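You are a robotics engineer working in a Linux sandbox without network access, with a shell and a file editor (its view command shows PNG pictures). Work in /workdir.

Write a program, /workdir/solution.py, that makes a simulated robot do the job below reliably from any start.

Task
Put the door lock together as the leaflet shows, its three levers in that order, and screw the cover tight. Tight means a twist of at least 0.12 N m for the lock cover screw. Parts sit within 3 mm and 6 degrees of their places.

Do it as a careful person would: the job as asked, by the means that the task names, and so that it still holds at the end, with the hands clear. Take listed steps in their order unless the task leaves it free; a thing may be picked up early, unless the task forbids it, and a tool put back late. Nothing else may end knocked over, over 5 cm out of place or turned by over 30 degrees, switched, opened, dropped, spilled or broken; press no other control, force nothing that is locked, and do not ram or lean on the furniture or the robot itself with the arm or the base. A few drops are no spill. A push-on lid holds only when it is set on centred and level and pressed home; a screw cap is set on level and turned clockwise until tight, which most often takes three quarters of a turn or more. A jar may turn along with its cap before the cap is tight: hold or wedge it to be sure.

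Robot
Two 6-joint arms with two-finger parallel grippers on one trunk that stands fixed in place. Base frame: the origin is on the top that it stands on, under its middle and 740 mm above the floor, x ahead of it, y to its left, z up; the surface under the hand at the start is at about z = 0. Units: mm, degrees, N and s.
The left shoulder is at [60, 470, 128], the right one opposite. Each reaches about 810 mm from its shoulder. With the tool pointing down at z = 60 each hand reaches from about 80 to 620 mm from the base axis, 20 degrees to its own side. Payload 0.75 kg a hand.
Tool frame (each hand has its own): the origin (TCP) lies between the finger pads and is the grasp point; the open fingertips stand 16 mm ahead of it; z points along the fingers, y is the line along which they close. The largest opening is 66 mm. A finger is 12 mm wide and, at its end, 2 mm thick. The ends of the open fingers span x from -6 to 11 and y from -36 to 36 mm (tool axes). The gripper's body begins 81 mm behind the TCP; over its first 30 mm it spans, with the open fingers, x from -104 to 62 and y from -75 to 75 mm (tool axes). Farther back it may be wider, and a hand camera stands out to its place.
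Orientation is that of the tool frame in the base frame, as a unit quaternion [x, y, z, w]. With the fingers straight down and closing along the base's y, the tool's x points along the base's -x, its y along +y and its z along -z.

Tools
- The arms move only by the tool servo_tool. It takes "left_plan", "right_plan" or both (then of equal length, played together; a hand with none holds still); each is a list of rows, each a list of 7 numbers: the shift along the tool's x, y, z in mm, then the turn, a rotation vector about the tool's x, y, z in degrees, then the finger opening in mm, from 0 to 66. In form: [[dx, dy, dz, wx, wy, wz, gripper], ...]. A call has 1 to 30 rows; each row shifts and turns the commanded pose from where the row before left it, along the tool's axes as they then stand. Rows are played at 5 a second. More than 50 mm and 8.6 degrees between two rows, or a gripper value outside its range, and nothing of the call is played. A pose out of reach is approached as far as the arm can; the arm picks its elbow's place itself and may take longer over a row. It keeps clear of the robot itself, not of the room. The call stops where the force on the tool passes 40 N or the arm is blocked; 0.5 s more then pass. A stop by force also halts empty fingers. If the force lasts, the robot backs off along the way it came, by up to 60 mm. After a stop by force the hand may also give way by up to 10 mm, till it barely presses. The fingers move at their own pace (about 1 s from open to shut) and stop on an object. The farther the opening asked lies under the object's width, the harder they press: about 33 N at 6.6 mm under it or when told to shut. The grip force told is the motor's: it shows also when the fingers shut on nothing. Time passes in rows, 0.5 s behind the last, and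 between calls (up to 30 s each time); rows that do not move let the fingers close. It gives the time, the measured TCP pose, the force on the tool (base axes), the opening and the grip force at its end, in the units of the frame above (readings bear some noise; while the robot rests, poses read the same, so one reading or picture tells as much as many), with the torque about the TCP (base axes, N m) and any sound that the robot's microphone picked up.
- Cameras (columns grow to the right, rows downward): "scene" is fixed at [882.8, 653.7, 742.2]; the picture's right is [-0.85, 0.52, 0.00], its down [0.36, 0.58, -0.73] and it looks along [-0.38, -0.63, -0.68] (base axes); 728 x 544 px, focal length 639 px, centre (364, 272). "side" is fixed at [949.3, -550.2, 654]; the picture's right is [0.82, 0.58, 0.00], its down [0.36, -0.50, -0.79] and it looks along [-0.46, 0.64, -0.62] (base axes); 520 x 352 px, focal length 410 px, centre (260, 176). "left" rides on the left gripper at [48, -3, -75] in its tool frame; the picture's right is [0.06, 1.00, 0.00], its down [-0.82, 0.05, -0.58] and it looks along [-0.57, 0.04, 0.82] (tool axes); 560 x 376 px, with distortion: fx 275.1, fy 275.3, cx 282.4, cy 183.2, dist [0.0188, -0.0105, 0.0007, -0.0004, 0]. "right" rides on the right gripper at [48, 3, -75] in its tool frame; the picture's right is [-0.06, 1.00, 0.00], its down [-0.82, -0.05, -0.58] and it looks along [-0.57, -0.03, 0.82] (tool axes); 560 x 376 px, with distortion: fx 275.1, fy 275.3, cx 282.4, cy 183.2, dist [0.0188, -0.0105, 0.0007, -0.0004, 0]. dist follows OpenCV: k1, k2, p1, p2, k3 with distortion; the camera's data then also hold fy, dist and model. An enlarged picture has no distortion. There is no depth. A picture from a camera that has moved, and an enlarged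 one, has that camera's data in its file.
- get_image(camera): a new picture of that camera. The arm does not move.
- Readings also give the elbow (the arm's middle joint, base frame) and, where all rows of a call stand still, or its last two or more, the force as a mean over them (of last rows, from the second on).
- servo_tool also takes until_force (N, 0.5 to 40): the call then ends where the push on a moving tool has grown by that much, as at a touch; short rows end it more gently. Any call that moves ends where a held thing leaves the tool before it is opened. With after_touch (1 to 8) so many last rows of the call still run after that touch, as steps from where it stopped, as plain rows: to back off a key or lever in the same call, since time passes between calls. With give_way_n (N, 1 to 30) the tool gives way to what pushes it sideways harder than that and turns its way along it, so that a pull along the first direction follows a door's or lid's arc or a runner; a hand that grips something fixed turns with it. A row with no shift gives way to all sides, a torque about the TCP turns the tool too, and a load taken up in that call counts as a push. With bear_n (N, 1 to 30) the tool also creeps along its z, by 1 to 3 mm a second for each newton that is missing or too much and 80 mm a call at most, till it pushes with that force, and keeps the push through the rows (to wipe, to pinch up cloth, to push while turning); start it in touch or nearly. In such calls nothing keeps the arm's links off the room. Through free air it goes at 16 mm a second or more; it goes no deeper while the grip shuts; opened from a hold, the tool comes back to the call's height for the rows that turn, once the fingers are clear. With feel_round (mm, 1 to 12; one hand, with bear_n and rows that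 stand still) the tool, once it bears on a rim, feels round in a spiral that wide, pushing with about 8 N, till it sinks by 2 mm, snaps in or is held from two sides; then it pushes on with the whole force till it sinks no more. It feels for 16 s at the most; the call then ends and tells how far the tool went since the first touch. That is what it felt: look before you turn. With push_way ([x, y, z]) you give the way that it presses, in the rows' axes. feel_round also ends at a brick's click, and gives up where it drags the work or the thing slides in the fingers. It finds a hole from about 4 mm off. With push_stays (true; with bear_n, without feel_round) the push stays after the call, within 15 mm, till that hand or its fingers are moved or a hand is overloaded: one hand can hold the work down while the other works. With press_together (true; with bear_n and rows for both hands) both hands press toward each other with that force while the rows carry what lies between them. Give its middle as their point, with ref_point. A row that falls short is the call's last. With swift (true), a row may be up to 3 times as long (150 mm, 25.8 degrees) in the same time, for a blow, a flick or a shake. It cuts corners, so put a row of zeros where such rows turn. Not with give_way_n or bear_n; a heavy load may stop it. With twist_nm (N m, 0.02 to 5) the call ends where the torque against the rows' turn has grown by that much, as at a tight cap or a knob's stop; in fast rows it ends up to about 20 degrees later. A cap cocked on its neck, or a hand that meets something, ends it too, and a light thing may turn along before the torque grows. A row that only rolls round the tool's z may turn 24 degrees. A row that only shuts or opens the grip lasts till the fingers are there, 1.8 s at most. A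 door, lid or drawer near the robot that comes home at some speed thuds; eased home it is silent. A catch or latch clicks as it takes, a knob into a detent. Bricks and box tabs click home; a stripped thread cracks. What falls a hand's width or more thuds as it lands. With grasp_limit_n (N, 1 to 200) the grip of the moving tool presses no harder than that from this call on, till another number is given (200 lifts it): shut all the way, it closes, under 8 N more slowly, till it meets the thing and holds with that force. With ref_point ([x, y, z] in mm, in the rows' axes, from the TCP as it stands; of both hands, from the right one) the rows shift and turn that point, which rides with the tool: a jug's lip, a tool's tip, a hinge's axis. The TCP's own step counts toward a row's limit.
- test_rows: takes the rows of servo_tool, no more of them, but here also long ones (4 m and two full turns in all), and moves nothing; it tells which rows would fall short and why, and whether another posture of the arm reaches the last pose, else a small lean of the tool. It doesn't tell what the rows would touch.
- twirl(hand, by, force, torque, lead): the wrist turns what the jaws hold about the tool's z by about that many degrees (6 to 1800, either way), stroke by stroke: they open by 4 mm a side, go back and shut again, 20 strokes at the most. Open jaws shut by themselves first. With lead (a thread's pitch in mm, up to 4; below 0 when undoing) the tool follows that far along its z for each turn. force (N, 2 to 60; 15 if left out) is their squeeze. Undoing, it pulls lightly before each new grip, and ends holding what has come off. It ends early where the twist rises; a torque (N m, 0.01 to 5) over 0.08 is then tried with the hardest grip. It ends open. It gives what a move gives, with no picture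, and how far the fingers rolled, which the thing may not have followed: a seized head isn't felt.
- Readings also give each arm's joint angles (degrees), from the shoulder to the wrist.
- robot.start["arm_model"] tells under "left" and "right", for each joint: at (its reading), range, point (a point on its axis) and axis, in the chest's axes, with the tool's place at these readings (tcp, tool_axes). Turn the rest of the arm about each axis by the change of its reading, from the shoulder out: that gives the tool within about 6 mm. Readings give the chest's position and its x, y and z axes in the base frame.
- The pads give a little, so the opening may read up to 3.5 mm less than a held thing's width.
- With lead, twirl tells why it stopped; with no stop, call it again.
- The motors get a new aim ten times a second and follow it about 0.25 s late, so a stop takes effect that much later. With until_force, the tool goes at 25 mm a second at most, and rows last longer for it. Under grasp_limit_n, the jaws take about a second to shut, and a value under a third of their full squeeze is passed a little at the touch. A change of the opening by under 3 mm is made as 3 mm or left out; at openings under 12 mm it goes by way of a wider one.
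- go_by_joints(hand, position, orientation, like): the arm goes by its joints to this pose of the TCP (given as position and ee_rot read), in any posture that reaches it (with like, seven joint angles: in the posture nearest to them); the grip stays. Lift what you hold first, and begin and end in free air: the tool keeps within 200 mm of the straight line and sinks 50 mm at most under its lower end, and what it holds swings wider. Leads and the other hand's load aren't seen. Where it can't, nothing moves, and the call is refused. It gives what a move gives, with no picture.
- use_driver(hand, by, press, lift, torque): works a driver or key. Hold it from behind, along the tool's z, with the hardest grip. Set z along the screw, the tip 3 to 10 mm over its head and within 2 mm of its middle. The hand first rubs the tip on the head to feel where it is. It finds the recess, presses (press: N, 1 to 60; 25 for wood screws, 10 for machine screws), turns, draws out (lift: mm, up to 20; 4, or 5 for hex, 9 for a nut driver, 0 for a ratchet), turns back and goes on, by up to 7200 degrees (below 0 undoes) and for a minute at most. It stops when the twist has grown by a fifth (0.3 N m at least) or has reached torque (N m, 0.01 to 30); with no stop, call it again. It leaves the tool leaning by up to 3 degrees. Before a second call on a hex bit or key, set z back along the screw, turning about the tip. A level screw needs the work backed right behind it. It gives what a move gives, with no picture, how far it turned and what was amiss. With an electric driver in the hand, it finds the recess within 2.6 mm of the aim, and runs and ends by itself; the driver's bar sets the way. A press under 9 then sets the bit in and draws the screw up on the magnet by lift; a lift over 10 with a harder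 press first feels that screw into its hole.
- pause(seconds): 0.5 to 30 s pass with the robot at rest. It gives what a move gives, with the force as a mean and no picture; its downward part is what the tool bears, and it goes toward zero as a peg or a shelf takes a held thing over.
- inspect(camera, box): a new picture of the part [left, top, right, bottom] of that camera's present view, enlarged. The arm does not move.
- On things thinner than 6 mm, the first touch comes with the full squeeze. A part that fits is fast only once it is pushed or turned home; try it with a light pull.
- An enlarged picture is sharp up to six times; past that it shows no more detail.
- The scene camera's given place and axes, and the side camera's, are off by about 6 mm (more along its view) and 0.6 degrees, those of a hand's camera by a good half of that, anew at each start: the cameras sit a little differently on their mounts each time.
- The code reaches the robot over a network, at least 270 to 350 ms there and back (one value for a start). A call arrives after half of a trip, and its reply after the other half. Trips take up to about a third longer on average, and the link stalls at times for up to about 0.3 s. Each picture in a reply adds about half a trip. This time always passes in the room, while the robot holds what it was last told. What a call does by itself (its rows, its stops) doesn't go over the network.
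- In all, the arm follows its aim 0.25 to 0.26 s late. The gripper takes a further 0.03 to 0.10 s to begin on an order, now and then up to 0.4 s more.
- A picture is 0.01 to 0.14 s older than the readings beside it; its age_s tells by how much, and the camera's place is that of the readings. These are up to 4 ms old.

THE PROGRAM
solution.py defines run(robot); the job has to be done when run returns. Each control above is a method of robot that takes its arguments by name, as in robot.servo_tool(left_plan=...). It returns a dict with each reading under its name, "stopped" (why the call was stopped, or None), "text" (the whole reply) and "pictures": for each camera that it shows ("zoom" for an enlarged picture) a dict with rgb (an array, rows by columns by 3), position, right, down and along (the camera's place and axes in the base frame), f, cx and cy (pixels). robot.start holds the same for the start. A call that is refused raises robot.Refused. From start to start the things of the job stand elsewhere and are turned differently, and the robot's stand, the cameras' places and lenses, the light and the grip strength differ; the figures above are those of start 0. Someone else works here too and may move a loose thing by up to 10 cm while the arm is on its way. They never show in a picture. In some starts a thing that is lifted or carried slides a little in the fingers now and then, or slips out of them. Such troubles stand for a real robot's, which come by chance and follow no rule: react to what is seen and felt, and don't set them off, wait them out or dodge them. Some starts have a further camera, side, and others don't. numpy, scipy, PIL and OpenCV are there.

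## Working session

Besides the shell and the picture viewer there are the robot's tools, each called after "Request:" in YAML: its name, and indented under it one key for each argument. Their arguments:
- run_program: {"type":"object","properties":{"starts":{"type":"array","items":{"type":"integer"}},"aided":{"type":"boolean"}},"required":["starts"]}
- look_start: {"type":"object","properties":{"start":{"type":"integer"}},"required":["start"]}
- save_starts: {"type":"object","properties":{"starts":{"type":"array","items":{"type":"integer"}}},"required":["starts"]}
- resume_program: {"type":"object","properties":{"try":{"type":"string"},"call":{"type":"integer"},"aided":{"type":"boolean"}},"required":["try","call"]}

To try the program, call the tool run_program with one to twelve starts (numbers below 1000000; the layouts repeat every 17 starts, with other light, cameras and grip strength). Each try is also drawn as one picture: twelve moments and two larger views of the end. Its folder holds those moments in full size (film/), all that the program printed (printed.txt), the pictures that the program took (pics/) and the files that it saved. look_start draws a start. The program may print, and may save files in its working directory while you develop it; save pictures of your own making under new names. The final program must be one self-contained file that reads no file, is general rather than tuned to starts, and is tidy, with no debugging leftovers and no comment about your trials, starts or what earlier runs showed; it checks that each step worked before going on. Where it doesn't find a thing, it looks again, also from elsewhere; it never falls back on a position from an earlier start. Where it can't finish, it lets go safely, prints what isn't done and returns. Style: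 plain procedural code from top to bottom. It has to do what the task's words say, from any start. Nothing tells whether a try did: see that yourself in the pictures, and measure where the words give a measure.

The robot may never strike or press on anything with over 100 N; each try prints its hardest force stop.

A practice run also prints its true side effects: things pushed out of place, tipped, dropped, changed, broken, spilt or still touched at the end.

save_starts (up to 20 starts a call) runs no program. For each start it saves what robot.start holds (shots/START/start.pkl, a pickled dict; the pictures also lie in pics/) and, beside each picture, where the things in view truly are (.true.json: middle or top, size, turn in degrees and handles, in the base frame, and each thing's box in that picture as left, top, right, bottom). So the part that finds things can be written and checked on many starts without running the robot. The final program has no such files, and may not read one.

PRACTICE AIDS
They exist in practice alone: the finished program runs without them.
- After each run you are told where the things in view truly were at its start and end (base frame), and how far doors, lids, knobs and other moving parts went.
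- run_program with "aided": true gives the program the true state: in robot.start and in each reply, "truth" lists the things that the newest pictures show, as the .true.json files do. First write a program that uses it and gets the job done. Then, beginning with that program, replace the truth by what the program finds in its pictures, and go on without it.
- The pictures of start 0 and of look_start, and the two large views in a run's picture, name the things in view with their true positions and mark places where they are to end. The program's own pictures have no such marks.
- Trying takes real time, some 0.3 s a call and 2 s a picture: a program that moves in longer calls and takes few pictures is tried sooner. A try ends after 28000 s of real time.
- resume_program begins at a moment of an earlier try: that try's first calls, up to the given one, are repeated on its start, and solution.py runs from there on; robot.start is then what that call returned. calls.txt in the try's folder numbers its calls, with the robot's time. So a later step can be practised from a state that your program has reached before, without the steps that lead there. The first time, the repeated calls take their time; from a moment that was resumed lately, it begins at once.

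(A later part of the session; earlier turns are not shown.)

```bash
cd /workdir && cat src/10_geometry.py src/20_solids.py src/30_models.py src/40_fit.py
```

```text
import contextlib
import functools
import itertools

import cv2
import numpy as np
from numpy.linalg import inv, norm
from scipy import ndimage
from scipy.spatial import ConvexHull, distance
from scipy.spatial.transform import Rotation

# ---------------------------------------------------------------- frames (mm, degrees)


def frame(R=None, p=(0, 0, 0)):
    T = np.eye(4)
    T[:3, 3] = p
    if R is not None:
        T[:3, :3] = R
    return T


def turn(vector):
    return frame(cv2.Rodrigues(np.radians(np.asarray(vector, float)))[0])


def turn_of(T):
    return Rotation.from_matrix(T[:3, :3]).as_rotvec(degrees=True)


def shift(x, y, z):
    return frame(None, (x, y, z))


def rx(a):
    return turn((a, 0, 0))


def ry(a):
    return turn((0, a, 0))


def rz(a):
    return turn((0, 0, a))


def apply(T, points):
    return np.asarray(points, float) @ T[:3, :3].T + T[:3, 3]


def unit(v):
    v = np.asarray(v, float)
    return v / np.maximum(norm(v, axis=-1, keepdims=True), 1e-12)


def wrap(a):
    return (a + 180) % 360 - 180


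def heading(v):
    return np.degrees(np.arctan2(v[1], v[0]))


def angle(a, b):
    return np.degrees(np.arccos(np.clip(unit(a) @ unit(b), -1, 1)))


def nudged(T, step):
    """T shifted by step[:3] and turned about its own origin by step[3:], both in the outer axes."""
    return frame(turn(step[3:])[:3, :3] @ T[:3, :3], T[:3, 3] + step[:3])


def gap(A, B):
    """The step that nudges A into B."""
    return np.r_[B[:3, 3] - A[:3, 3], turn_of(B[:3, :3] @ A[:3, :3].T)]


def near(A, B, mm, degrees):
    step = gap(A, B)
    return norm(step[:3]) <= mm and norm(step[3:]) <= degrees


def swing(a, b):
    """The least turn that takes direction a into direction b."""
    axis = np.cross(unit(a), unit(b))
    if norm(axis) < 1e-9:
        axis = np.cross(unit(a), (0.6, 0.8, 0.01))
    return turn(unit(axis) * angle(a, b))


def level(T):
    return rz(heading(T[:3, 0])) + shift(*T[:3, 3]) - np.eye(4)


DOWN = ry(180)
UP = np.array([0.0, 0.0, 1.0])

# ---------------------------------------------------------------- shapes as convex solids and their edges


def prism(outline, z0, z1):
    return np.array([(x, y, z) for z in (z0, z1) for x, y in outline], float)


def box(x0, x1, y0, y1, z0, z1):
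    return prism([(x0, y0), (x1, y0), (x1, y1), (x0, y1)], z0, z1)


def circle(x, y, r, n=24):
    return [(x + r * np.cos(a), y + r * np.sin(a)) for a in np.arange(n) * 2 * np.pi / n]


def lathe(x, y, *rings, n=24):
    """A convex round body from (radius, height) pairs."""
    return np.array([(*p, z) for r, z in rings for p in circle(x, y, r, n)])


def rod(x, y, r, z0, z1):
    return lathe(x, y, (r, z0), (r, z1))


def rim(outline, z, facing=1):
    """The outline of a hole or mark on a level face."""
    return np.array([(x, y, z) for x, y in outline], float), UP * facing


def planes_of(points):
    equations = ConvexHull(points).equations
    return equations[np.unique(equations.round(4), axis=0, return_index=True)[1]]


def depth_in(solids, points):
    """How deep each point lies in the union of the solids; below zero outside."""
    return np.max([-(points @ s[:, :3].T + s[:, 3]).max(-1) for s in solids], axis=0)


def shape(bodies, rims=(), spacing=1.5):
    """Solids, and samples along every edge that can show in a picture."""
    corners = np.vstack(list(bodies) + [points for points, _ in rims])
    lines, base = [], 0
    for body in bodies:
        hull = ConvexHull(body)
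        for i, neighbours in enumerate(hull.neighbors):
            for k, j in enumerate(neighbours):
                a, b = hull.equations[i, :3], hull.equations[j, :3]
                if i < j and a @ b < 0.9998:
                    lines.append((*(np.delete(hull.simplices[i], k) + base), a, b, True))
        base += len(body)
    for points, facing in rims:
        lines += [(base + i, base + (i + 1) % len(points), facing, facing, False) for i in range(len(points))]
        base += len(points)
    samples = []
    for i, j, a, b, solid in lines:
        n = max(1, round(norm(corners[j] - corners[i]) / spacing))
        samples += [(i, j, (k + 0.5) / n, a, b, solid) for k in range(n)]
    i, j, part, a, b, solid = (np.array(column) for column in zip(*samples))
    along = corners[j] - corners[i]
    points = corners[i] + along * part[:, None]
    weight = norm(along, axis=1) / np.maximum(1, np.round(norm(along, axis=1) / spacing))
    solids = [planes_of(body) for body in bodies]
    around = np.radians(np.arange(16) * 22.5 + 11)[:, None, None]
    probes = points + 0.1 * (np.cos(around) * a + np.sin(around) * np.cross(unit(along), a))
    filled = sum(depth_in(solids, ring) > 0 for ring in probes)
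    smooth = solid & ((a * b).sum(1) > 0.85)
    keep = ~solid | (smooth & (filled <= 8)) | (~smooth & (filled != 8) & (filled < 15))
    edges = dict(points=points, along=unit(along), a=a, b=b, smooth=smooth, weight=weight, i=i, j=j, part=part)
    balls = [(body.mean(0), norm(body - body.mean(0), axis=1).max()) for body in bodies]
    return dict({key: value[keep] for key, value in edges.items()}, solids=solids, balls=balls, corners=corners,
                bodies=bodies, boxes=[(body.min(0), body.max(0)) for body in bodies], skin=np.vstack([points[keep], corners]))


def apart(one, one_pose, two, two_pose, far=30.0):
    """The gap between two placed models, below zero where they overlap, and no more than far."""
    relative = inv(one_pose) @ two_pose
    for model, other, T in ((one, two, relative), (two, one, inv(relative))):
        points = apply(T, other["skin"])
        low, high = model["corners"].min(0), model["corners"].max(0)
        points = points[((points > low - max(far, 0)) & (points < high + max(far, 0))).all(1)]
        for planes, (low, high) in zip(model["solids"], model["boxes"]) if len(points) else ():
            close = points[((points > low - max(far, 0)) & (points < high + max(far, 0))).all(1)]
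            if len(close):
                far = min(far, (close @ planes[:, :3].T + planes[:, 3]).max(1).min())
    return far


def hidden(model, points, eye, grown=-0.06):
    """Which points the model hides from the eye; all in the model's frame."""
    rays = eye - points
    lengths = np.maximum((rays * rays).sum(1), 1e-9)
    out = np.zeros(len(points), bool)
    for planes, (middle, radius) in zip(model["solids"], model["balls"]):
        t = np.clip(((middle - points) * rays).sum(1) / lengths, 0, 1)
        close = np.flatnonzero(~out & (norm(points + t[:, None] * rays - middle, axis=1) < radius + max(grown, 0)))
        if len(close):
            rate = rays[close] @ planes[:, :3].T
            rate[np.abs(rate) < 1e-9] = 1e-9
            t = (grown - points[close] @ planes[:, :3].T - planes[:, 3]) / rate
            out[close] = np.where(rate < 0, t, 0).max(1).clip(0) < np.where(rate > 0, t, 1).min(1).clip(None, 1)
    return out

# ---------------------------------------------------------------- the things of the job

FLOOR, WALL, PITCH = 28.0, 43.6, 3.385
SCREW_HOLES = [(-32, 2), (54, -12)]
PINS = [(-52, 2), (20, -26)]
BODY = box(-108, 59, -75, 75, -160, -97)


def mirrored(half):
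    return half + [(x, -y) for x, y in half[::-1]]


def oblong(x0, x1, y0, y1):
    return [(x0, y0), (x1, y0), (x1, y1), (x0, y1)]


def case_shape():
    bodies = [box(-95, 95, -70, 70, 3.9, 23.5), box(-73, 73, -47, 47, 23.5, FLOOR), rod(2, 2, 10.5, FLOOR, 32.6),
              lathe(5.5, 15.5, (1.55, FLOOR), (1.55, 36.3), (0.95, 37.8)), box(52.1, 56.1, 20, 34, FLOOR, 40.3)]
    bodies += [box(*plan, FLOOR, WALL) for plan in ((-73, 73, -47, -44), (-73, 73, 44, 47), (70, 73, -47, 47),
                                                    (-73, -70, 35.9, 47), (-73, -70, -14.2, 18.2), (-73, -70, -47, -37.9))]
    bodies += [box(8, 15.2, y, y + 3, FLOOR, 32.5) for y in (19.5, 31.5)]
    bodies += [box(30, 46, y, y + 2, FLOOR, 33.5) for y in (19.3, 32.9)]
    bodies += [rod(x, y, 5.7, FLOOR, 43.8) for x, y in SCREW_HOLES]
    bodies += [lathe(x, y, (2.45, FLOOR), (2.45, 47.6), (1.3, 50)) for x, y in PINS]
    return shape(bodies, [rim(circle(x, y, 2.1), 43.8) for x, y in SCREW_HOLES] + [rim(circle(2, 2, 7.3), 32.6)])


def latch_shape():
    head = np.array([(x, y, z) for y in (-8, 8) for x, z in ((-54, 0), (-26, 0), (-26, 12.2), (-42.8, 12.2), (-54, 2.1))])
    return shape([head, box(-27, 49, -4.05, 4.05, 0, 9.3), box(48, 54, -18, 5, 0, 9)], spacing=1)


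def bolt_shape():
    return shape([box(-58, -30.5, -10.9, 10.9, 0, 12.5), box(-31.5, 58, -11.05, 11.05, 0, 3),
                  lathe(4.1, 0, (1.8, 1), (1.8, 12.8), (0.95, 15))], [rim(oblong(30, 49, -2.9, 2.9), 3)], spacing=1)


def lever_shape(gate):
    nose = [(25 + 8.1 * np.cos(a), 8.1 * np.sin(a)) for a in np.radians([90, 60, 30, 1])]
    outline = mirrored([(-33, 6.4), (-31.9, 9), (-29.3, 10.1), (5.1, 10.1)] + nose)
    sides = [[(-20.15, 4.35 * s), (-13.85, 4.35 * s), (-13.85, gate + 2 * s), (-4.15, gate + 2 * s), (-4.15, 4.35 * s),
              (2.15, 4.35 * s)][::s] for s in (1, -1)]
    marks = [rim(mark, z, facing) for mark in (sides[0] + sides[1], circle(25, 0, 2.85)) for z, facing in ((3, 1), (0, -1))]
    return shape([prism(outline, 0, 3)], marks, spacing=1)


def follower_shape():
    arms = mirrored([(16, 1.5), (15.2, 2.1), (6, 4.2), (-6, 4.2), (-15.2, 2.1), (-16, 1.5)])
    square = oblong(-3.85, 3.85, -3.85, 3.85)
    return shape([rod(0, 0, 8.05, 5.1, 15.2), rod(0, 0, 7.05, 0, 6), prism(arms, 5.4, 10.25)],
                 [rim(square, 15.2), rim(square, 0, -1)], spacing=0.7)


def spring_shape(turns=8, radius=4.25, wire=0.65):
    """A cylinder as an obstacle, and the outline of the coiled wire as edges."""
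    model = shape([apply(ry(90), rod(0, 0, 5, -14, 14))])
    part = np.linspace(-0.5, 0.5, int(turns * 24))
    phase = 2 * np.pi * turns * part
    out = np.column_stack([0 * phase, np.cos(phase), np.sin(phase)])
    line = out * radius + np.outer(part, (turns * PITCH, 0, 0))
    along = unit(np.gradient(line, axis=0))
    around = [np.concatenate([np.cos(a) * out + np.sin(a) * np.cross(along, out) for a in np.radians(np.arange(12) * 30 + k)])
              for k in (0, -15, 15)]
    count = len(around[0])
    return dict(model, points=np.tile(line, (12, 1)) + wire * around[0], along=np.tile(along, (12, 1)), a=around[1],
                b=around[2], smooth=np.ones(count, bool), weight=np.full(count, 1.1), balls=[], run=np.tile(line[:, 0], 12),
                clarity=0.72)


def cover_shape():
    outline = [(x * a, y * b) for x, y in ((73, 44.1), (72.1, 46.2), (70.1, 47.1)) for a in (1, -1) for b in (1, -1)]
    holes = [rim(circle(x, y, 2.83), 2.4) for x, y in SCREW_HOLES + PINS]
    model = shape([prism(outline, 0, 2.4), rod(2, 2, 11.1, 1, 14)], holes + [rim(circle(2, 2, 5.95), 14)])
    return dict(model, weight=model["weight"] * np.where(model["i"] < len(np.vstack(model["bodies"])), 1, 2.5))


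def screw_shape():
    return shape([lathe(0, 0, (4.5, 9.9), (4.5, 13), (3.5, 14)), lathe(0, 0, (1.5, 0), (2.3, 1.15), (2.3, 10.4))],
                 [rim(circle(0, 0, 2.95), 14)], spacing=0.5)


def oval(r):
    around = np.array(circle(0, 0, 1, 28))
    return np.sign(around) * np.abs(around) ** 0.75 * (r, 0.935 * r)


def driver_shape():
    grip = [(13.3, 54.7), (16.6, 64.6), (17.2, 76), (17.2, 88), (15.7, 91), (12, 93.3), (6, 94.6), (1, 95)]
    bodies = [np.array([(x, y, z) for r, z in rings for x, y in oval(r)])
              for rings in (grip, [(12.8, 43.7), (14.1, 45.2), (13.3, 54.7)])]
    return shape(bodies + [lathe(0, 0, (0.6, 0), (3, 5), (3, 45))], [rim(oval(17.3), 87.5)], spacing=1)


def board_shape(bodies, rims):
    """Both boards have one outline, so what stands on them counts for more."""
    model = shape([box(-105, 105, -135, 135, 0, 9)] + bodies, rims, spacing=2)
    return dict(model, weight=model["weight"] * np.where(model["i"] < 8, 0.6, 1.6))


def parts_board_shape():
    bodies = [rod(55, -30, 12, 1, 13.5)] + [box(-66, -40, y - 3, y + 3, 1, 17) for y in (-15, -60, -105)]
    bodies += [box(x - 4, x + 4, 33.3, 46.7, 1, 17) for x in (-45, 45)]
    bodies += [box(45, 65, y, y + 7, 1, 11) for y in (-107, -90)]
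    return board_shape(bodies, [rim(circle(55, -30, 7.5), 13.5)])


def tool_board_shape():
    bodies = [box(-85, 5, 60, 90, 1, 25), box(35, 85, 50, 100, 1, 45)]
    bodies += [box(x - 4, x + 4, -95, -25, 1, 17) for x in (-50, 50)]
    return board_shape(bodies, [rim(circle(x, 75, 2.8), 25) for x in (-65, -15)])


def leaflet_shape():
    """A stand whose sloping front is all that shows plainly; its ends tell where it is along the bench."""
    model = shape([np.array([(x, y, z) for x in (-210, 210) for y, z in ((-96, 0), (96, 0), (53.5, 265))], float)], spacing=4)
    front = (model["a"][:, 1] < -0.5) | (model["b"][:, 1] < -0.5)
    return dict(model, weight=model["weight"] * np.where(front, 3 - 2 * np.abs(model["along"][:, 0]), 0.01))


@functools.cache
def fingers(width):
    """Both fingers in the frame between their tips."""
    w = width / 2
    finger = np.array([(x, w + y, 0) for x in (-5, 5) for y in (0, 1.62)]
                      + [(x, w + y, -46) for x in (-21.5, 14) for y in (4.62, 22.6)])
    model = shape([finger, finger * (1, -1, 1)], spacing=0.6)
    low = model["points"][:, 2] > -41
    model.update({key: model[key][low] for key in ("points", "along", "a", "b", "smooth", "weight")})
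    return model


@functools.cache
def gripper(width):
    """The fingers, their roots, the space that the body behind them may take, and its camera."""
    w = width / 2
    root = np.array([(x, w + y, -46) for x in (-21.5, 14) for y in (4.62, 22.6)]
                    + [(x, w + y, -97) for x in (-42, 26) for y in (4, 42)])
    return shape(fingers(width)["bodies"] + [root, root * (1, -1, 1), BODY, box(34, 62, -22, 22, -100, -82)], spacing=2.5)


@functools.cache
def silhouette(width, own):
    """What a hand hides from its own camera, or from another."""
    body = [] if own else [box(-45, 30, -75, 75, -160, -97), box(-108, 62, -20, 20, -160, -90)]
    return dict(shape(gripper(width)["bodies"][:4] + body, spacing=20), margin=0.5)


FURNITURE = ["case", "parts board", "tool board", "leaflet"]
LEVERS = ["brass lever", "blued lever", "copper lever"]
SCREWS = ["first screw", "second screw"]
MODELS = {"case": case_shape(), "latch": latch_shape(), "follower": follower_shape(), "spring": spring_shape(),
          "dead bolt": bolt_shape(), "cover": cover_shape(), "driver": driver_shape(), "leaflet": leaflet_shape(),
          "parts board": parts_board_shape(), "tool board": tool_board_shape(),
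          **dict(zip(LEVERS, map(lever_shape, (0, 2.2, -2.2)))), **dict.fromkeys(SCREWS, screw_shape())}
LONG_COIL = spring_shape(13)
MIDDLES = {name: (model["corners"].min(0) + model["corners"].max(0)) / 2 for name, model in MODELS.items()}
SIZES = {name: norm(model["corners"] - MIDDLES[name], axis=1).max() for name, model in MODELS.items()}


def dots(xs, ys, z):
    return np.array([(x, y, z) for x in np.atleast_1d(xs) for y in np.atleast_1d(ys)], float)


def fence(x, y, z):
    return np.vstack([dots(np.linspace(-x, x, 5), (-y, y), z), dots((-x, x), np.linspace(-y, y, 5)[1:-1], z)])


BOARD_PAINT = [("wood", np.vstack([fence(96, 126, 9), fence(50, 65, 9)])), ("grey", fence(117, 147, 0))]
PAINT = {
    "case": [("wood", fence(86, 61, 23.5)), ("grey", fence(58, 34, FLOOR))],
    "parts board": BOARD_PAINT, "tool board": BOARD_PAINT,
    "leaflet": [("grey", dots(np.linspace(-190, 190, 5), -110, 0))],
    "driver": [("brass", dots((-4, 4), (-4, 4), 92)), ("grey", dots((-4, 4), (-4, 4), 70)), ("brass", dots((-4, 4), 0, 47))],
    "cover": [("brass", dots((-4, 8), (-4, 8), 14)), ("grey", fence(64, 38, 2.4))],
    "latch": [("brass", dots(np.arange(-45, 52, 8), 0, 6)), ("not brass", dots((-15, 10, 35), (-16, 16), 5))],
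    "dead bolt": [("brass", dots((-52, -37), (-6, 0, 6), 8)), ("grey", dots((-14, -4, 14, 24, 54), (-6, 6), 3))],
    "follower": [("brass", np.vstack([dots((-11, -5, 5, 11), 0, 8), dots(0, (-5, 5), 8)])), ("not brass", fence(21, 19, 8))],
    "spring": [("steel", dots((-10, -5, 0, 5, 10), 0, 0))],
    **dict.fromkeys(SCREWS, [("steel", np.vstack([dots(0, 0, z) for z in (1, 3, 5, 7, 9)] + [dots((-2, 2), (-2, 2), 12)]))]),
    **{name: [(colour, np.vstack([dots((-28, -24, 7, 12, 17), (-4, 4), 3), dots((-15, -5), (-7, 7), 3)])),
              ("not " + colour, dots((-20, 0, 20), (-17, 17), 3))] for name, colour in zip(LEVERS, ("brass", "blue", "copper"))}}


def tilts(rolls, pitches=(0,)):
    return [ry(pitch) @ rx(roll) for roll in rolls for pitch in pitches]


# The likely and the less likely ways in which a thing may lie.
ATTITUDES = {
    "latch": (tilts([0]), tilts(range(0, 360, 45), (-12, 0, 12))),
    "dead bolt": (tilts([0]), tilts((0, 22, -22, 45, -45, 90, -90, 180), (-12, 0, 12))),
    "follower": (tilts([0, 180]), tilts(range(0, 360, 30), (0, 25, 50, 80))),
    "spring": (tilts(range(0, 360, 90)), tilts(range(0, 360, 90), (20, 45, 90))),
    "cover": (tilts([0]), tilts((-9, 0, 9), (-9, 0, 9))),
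    **dict.fromkeys(SCREWS, (tilts([76, 180]), tilts((0, 30, 55, 100, 125, 150)))),
    **dict.fromkeys(LEVERS, (tilts([0]), tilts(range(0, 360, 45), (-14, 0, 14)))),
    "driver": ([rx(98) @ rz(spin) for spin in (0, 90)], tilts((70, 85, 110, 125, 180))),
    **dict.fromkeys(FURNITURE, (tilts([0]),))}
# ---------------------------------------------------------------- fitting shapes to pictures


def view_of(picture):
    """A picture without distortion, with its camera's pose."""
    axes = np.column_stack([picture["right"], picture["down"], picture["along"]])
    pose = frame(Rotation.from_matrix(axes).as_matrix(), picture["position"])
    rgb = picture["rgb"]
    tone = np.log(cv2.GaussianBlur(rgb.astype(np.float32), (0, 0), 0.7) + 22)
    mix = np.array([[0.33, 0.34, 0.33], [1.0, -1.0, 0.0], [0.5, 0.5, -1.0]], np.float32)
    return dict(rgb=rgb, tone=cv2.transform(tone, mix), pose=pose, told=pose, f=picture["f"],
                centre=np.array([picture["cx"], picture["cy"]]) - 0.5, size=np.array(rgb.shape[1::-1]), blinds=[])


def project(view, points):
    local = (np.asarray(points, float) - view["pose"][:3, 3]) @ view["pose"][:3, :3]
    return view["centre"] + view["f"] * local[..., :2] / np.maximum(local[..., 2:], 1)


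def scale_at(view, point):
    """Pixels to the mm."""
    return view["f"] / norm(view["pose"][:3, 3] - point)


def rays_of(view, pixels):
    flat = (np.asarray(pixels, float) - view["centre"]) / view["f"]
    return np.concatenate([flat, np.ones_like(flat[..., :1])], -1) @ view["pose"][:3, :3].T


def on_plane(view, pixels, z):
    rays, eye = rays_of(view, pixels), view["pose"][:3, 3]
    return eye + rays * ((z - eye[2]) / np.minimum(rays[..., 2:], -1e-3))


def inside(view, pixels, margin=3):
    return ((pixels > margin) & (pixels < view["size"] - 1 - margin)).all(-1)


def sample(image, pixels):
    grid = pixels.reshape(len(pixels), -1, 2).astype(np.float32)
    out = cv2.remap(image, grid[..., 0], grid[..., 1], cv2.INTER_LINEAR, borderMode=cv2.BORDER_REPLICATE)
    return out.reshape(pixels.shape[:-1] + image.shape[2:])


def facing(model, eye):
    """The samples on a sharp edge that faces the eye, or on a round body's outline."""
    rays = eye - model["points"]
    a, b = (rays * model["a"]).sum(1) > 0, (rays * model["b"]).sum(1) > 0
    return np.flatnonzero(np.where(model["smooth"], a != b, a | b))


def showing(model, T, view, others=()):
    """The model's edge samples that the view sees, past its fingers and the other (model, pose) pairs."""
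    eye = view["pose"][:3, 3]
    local_eye = apply(inv(T), eye)
    seen = facing(model, local_eye)
    seen = seen[inside(view, project(view, apply(T, model["points"][seen])))]
    seen = seen[~hidden(model, model["points"][seen], local_eye)]
    for other, pose in [(other, view["pose"] @ pose) for other, pose in view["blinds"]] + list(others):
        back = inv(pose)
        seen = seen[~hidden(other, apply(back @ T, model["points"][seen]), apply(back, eye), other.get("margin", -0.1))]
    return seen


def edge_geometry(model, T, view, seen):
    """Pixels and normals of the samples, and how a nudge of T moves them along their normals."""
    points = apply(T, model["points"][seen])
    pixels = project(view, points)
    run = project(view, points + 0.1 * model["along"][seen] @ T[:3, :3].T) - pixels
    normals = unit(run[:, ::-1] * (1, -1))
    R = view["pose"][:3, :3]
    depth = np.maximum((points - view["pose"][:3, 3]) @ R[:, 2], 1)
    slope = np.column_stack([normals * view["f"], -((pixels - view["centre"]) * normals).sum(1)]) / depth[:, None] @ R.T
    jacobian = np.hstack([slope, np.radians(np.cross(points - T[:3, 3], slope))])
    return pixels, normals, jacobian, model["weight"][seen] * norm(run, axis=1) * 10


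def edge_profiles(view, pixels, normals, reach):
    """Edge strength along each normal, at whole pixel steps from -reach to reach."""
    steps = np.arange(-reach - 1, reach + 2)[None, :, None]
    line = pixels[:, None] + steps * normals[:, None]
    side = (normals[:, ::-1] * (1, -1))[:, None]
    rows = [sample(view["tone"], line + k * side) for k in (-1.5, 0, 1.5)]
    mean = sum(rows) / 3
    across = norm(mean[:, 2:] - mean[:, :-2], axis=2)
    return np.maximum(across - 0.5 * norm(rows[2] - rows[0], axis=2)[:, 1:-1], 0)


def edge_offsets(view, pixels, normals, spread):
    """How far along its normal each sample's edge lies, and how clear that edge is (0 to 1)."""
    reach = int(2.2 * spread + 2)
    strength = edge_profiles(view, pixels, normals, reach)
    low, mid, high = strength[:, :-2], strength[:, 1:-1], strength[:, 2:]
    offsets = np.arange(1 - reach, reach) + 0.5 * (high - low) / np.maximum(2 * mid - low - high, 1e-6)
    clear = np.where((mid >= low) & (mid > high), mid ** 2 / (mid ** 2 + 0.09 ** 2), 0)
    best = np.argmax(clear * np.sqrt(mid) * np.exp(-0.5 * np.minimum(offsets / spread, 9) ** 2), axis=1)
    rows = np.arange(len(pixels))
    return offsets[rows, best].clip(-reach, reach), clear[rows, best]


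def evidence(model, T, view, others=(), slack=1.3):
    """The visible edge samples, the length of each in pixels, and how well the picture confirms it."""
    seen = showing(model, T, view, others)
    if len(seen) < 4:
        return seen[:0], np.zeros(0), np.zeros(0)
    pixels, normals, _, length = edge_geometry(model, T, view, seen)
    slack = max(slack, 0.12 * scale_at(view, T[:3, 3]))
    offsets, clear = edge_offsets(view, pixels, normals, slack)
    return seen, length, clear * np.exp(-0.5 * (offsets / slack) ** 2) / model.get("clarity", 1)


def support(model, T, view, others=(), slack=1.3):
    """The share of the visible edges that the picture confirms, and their length in pixels."""
    _, length, confirmed = evidence(model, T, view, others, slack)
    return float(length @ confirmed / max(length.sum(), 1e-9)), float(length.sum())


def stiffness(mm, degrees):
    return np.diag(1 / np.r_[np.ones(3) * mm, np.ones(3) * degrees] ** 2)


def fit(model, T, view, prior, spread, others=(), anchor=None):
    """Draw the model onto the view's edges. spread is the first search width in mm; prior ties T to anchor.

    Returns the pose and the information that the picture holds about it."""
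    anchor = T if anchor is None else anchor
    scale = scale_at(view, T[:3, 3])
    widths = [max(spread * scale, 1.0)]
    while widths[-1] > 1.0:
        widths.append(max(widths[-1] / 1.6, 1.0))
    checked = None
    for width in widths + [1.0]:
        if checked is None or not near(T, checked, 1.0, 2.0):
            checked, visible = T, showing(model, T, view, others)
        seen = visible[::1 + int(len(visible) * width / 2500)]
        if len(seen) < 4:
            return T, np.zeros((6, 6))
        pixels, normals, jacobian, length = edge_geometry(model, T, view, seen)
        offsets, clear = edge_offsets(view, pixels, normals, width)
        jacobian, offsets, weight = jacobian / width, offsets / width, clear * np.minimum(length / 6, 1)
        step, pull = np.zeros(6), gap(T, anchor)
        for soft in (1.5, 1.0, 0.7, 0.6):
            robust = weight / (1 + ((offsets - jacobian @ step) / soft) ** 2) ** 2
            info = jacobian.T @ (jacobian * robust[:, None])
            step = np.linalg.solve(info + prior, jacobian.T @ (offsets * robust) + prior @ pull)
        T = nudged(T, step)
    edge_error = 0.3 + 0.05 * scale
    return T, info / (1 + robust.sum() / 10) / edge_error ** 2


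def fit_coil(T, view, prior, spread, others, anchor):
    """A coil fits as well when it is screwed along itself: try its phases, then find its ends."""
    model = MODELS["spring"]
    fits = [fit(model, T @ rx(roll), view, prior, spread, others, anchor @ rx(roll))[0] for roll in (0, 120, 240)]
    T = max(fits, key=lambda pose: support(model, pose, view, others)[0])
    seen, length, confirmed = evidence(LONG_COIL, T, view, others)
    gains, runs = length * (confirmed - 0.45), LONG_COIL["run"][seen]
    run = max(np.arange(-24, 25) * PITCH / 12, key=lambda x: gains[np.abs(runs - x) < 4 * PITCH].sum() - 4 * abs(x))
    T, info = fit(model, T @ shift(run, 0, 0) @ rx(360 * run / PITCH), view, prior, 0.2, others)
    along = np.r_[T[:3, 0], 0, 0, 0]
    unrolled = frame((swing(anchor[:3, 0], T[:3, 0]) @ anchor)[:3, :3], T[:3, 3])
    return *support(model, T, view, others), unrolled, np.linalg.solve(np.eye(6) + 0.3 * info @ np.outer(along, along), info)


def fit_thing(name, T, view, prior, spread, others, anchor):
    """Fit a thing from T: the support and edge length found, its pose and the information about it."""
    if name == "spring":
        return fit_coil(T, view, prior, spread, others, anchor)
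    T, info = fit(MODELS[name], T, view, prior, spread, others, anchor)
    share, length = support(MODELS[name], T, view, others)
    return (0.8 * share + 0.55 * gleam(name, T, view) if name in SCREWS else share), length, T, info
```

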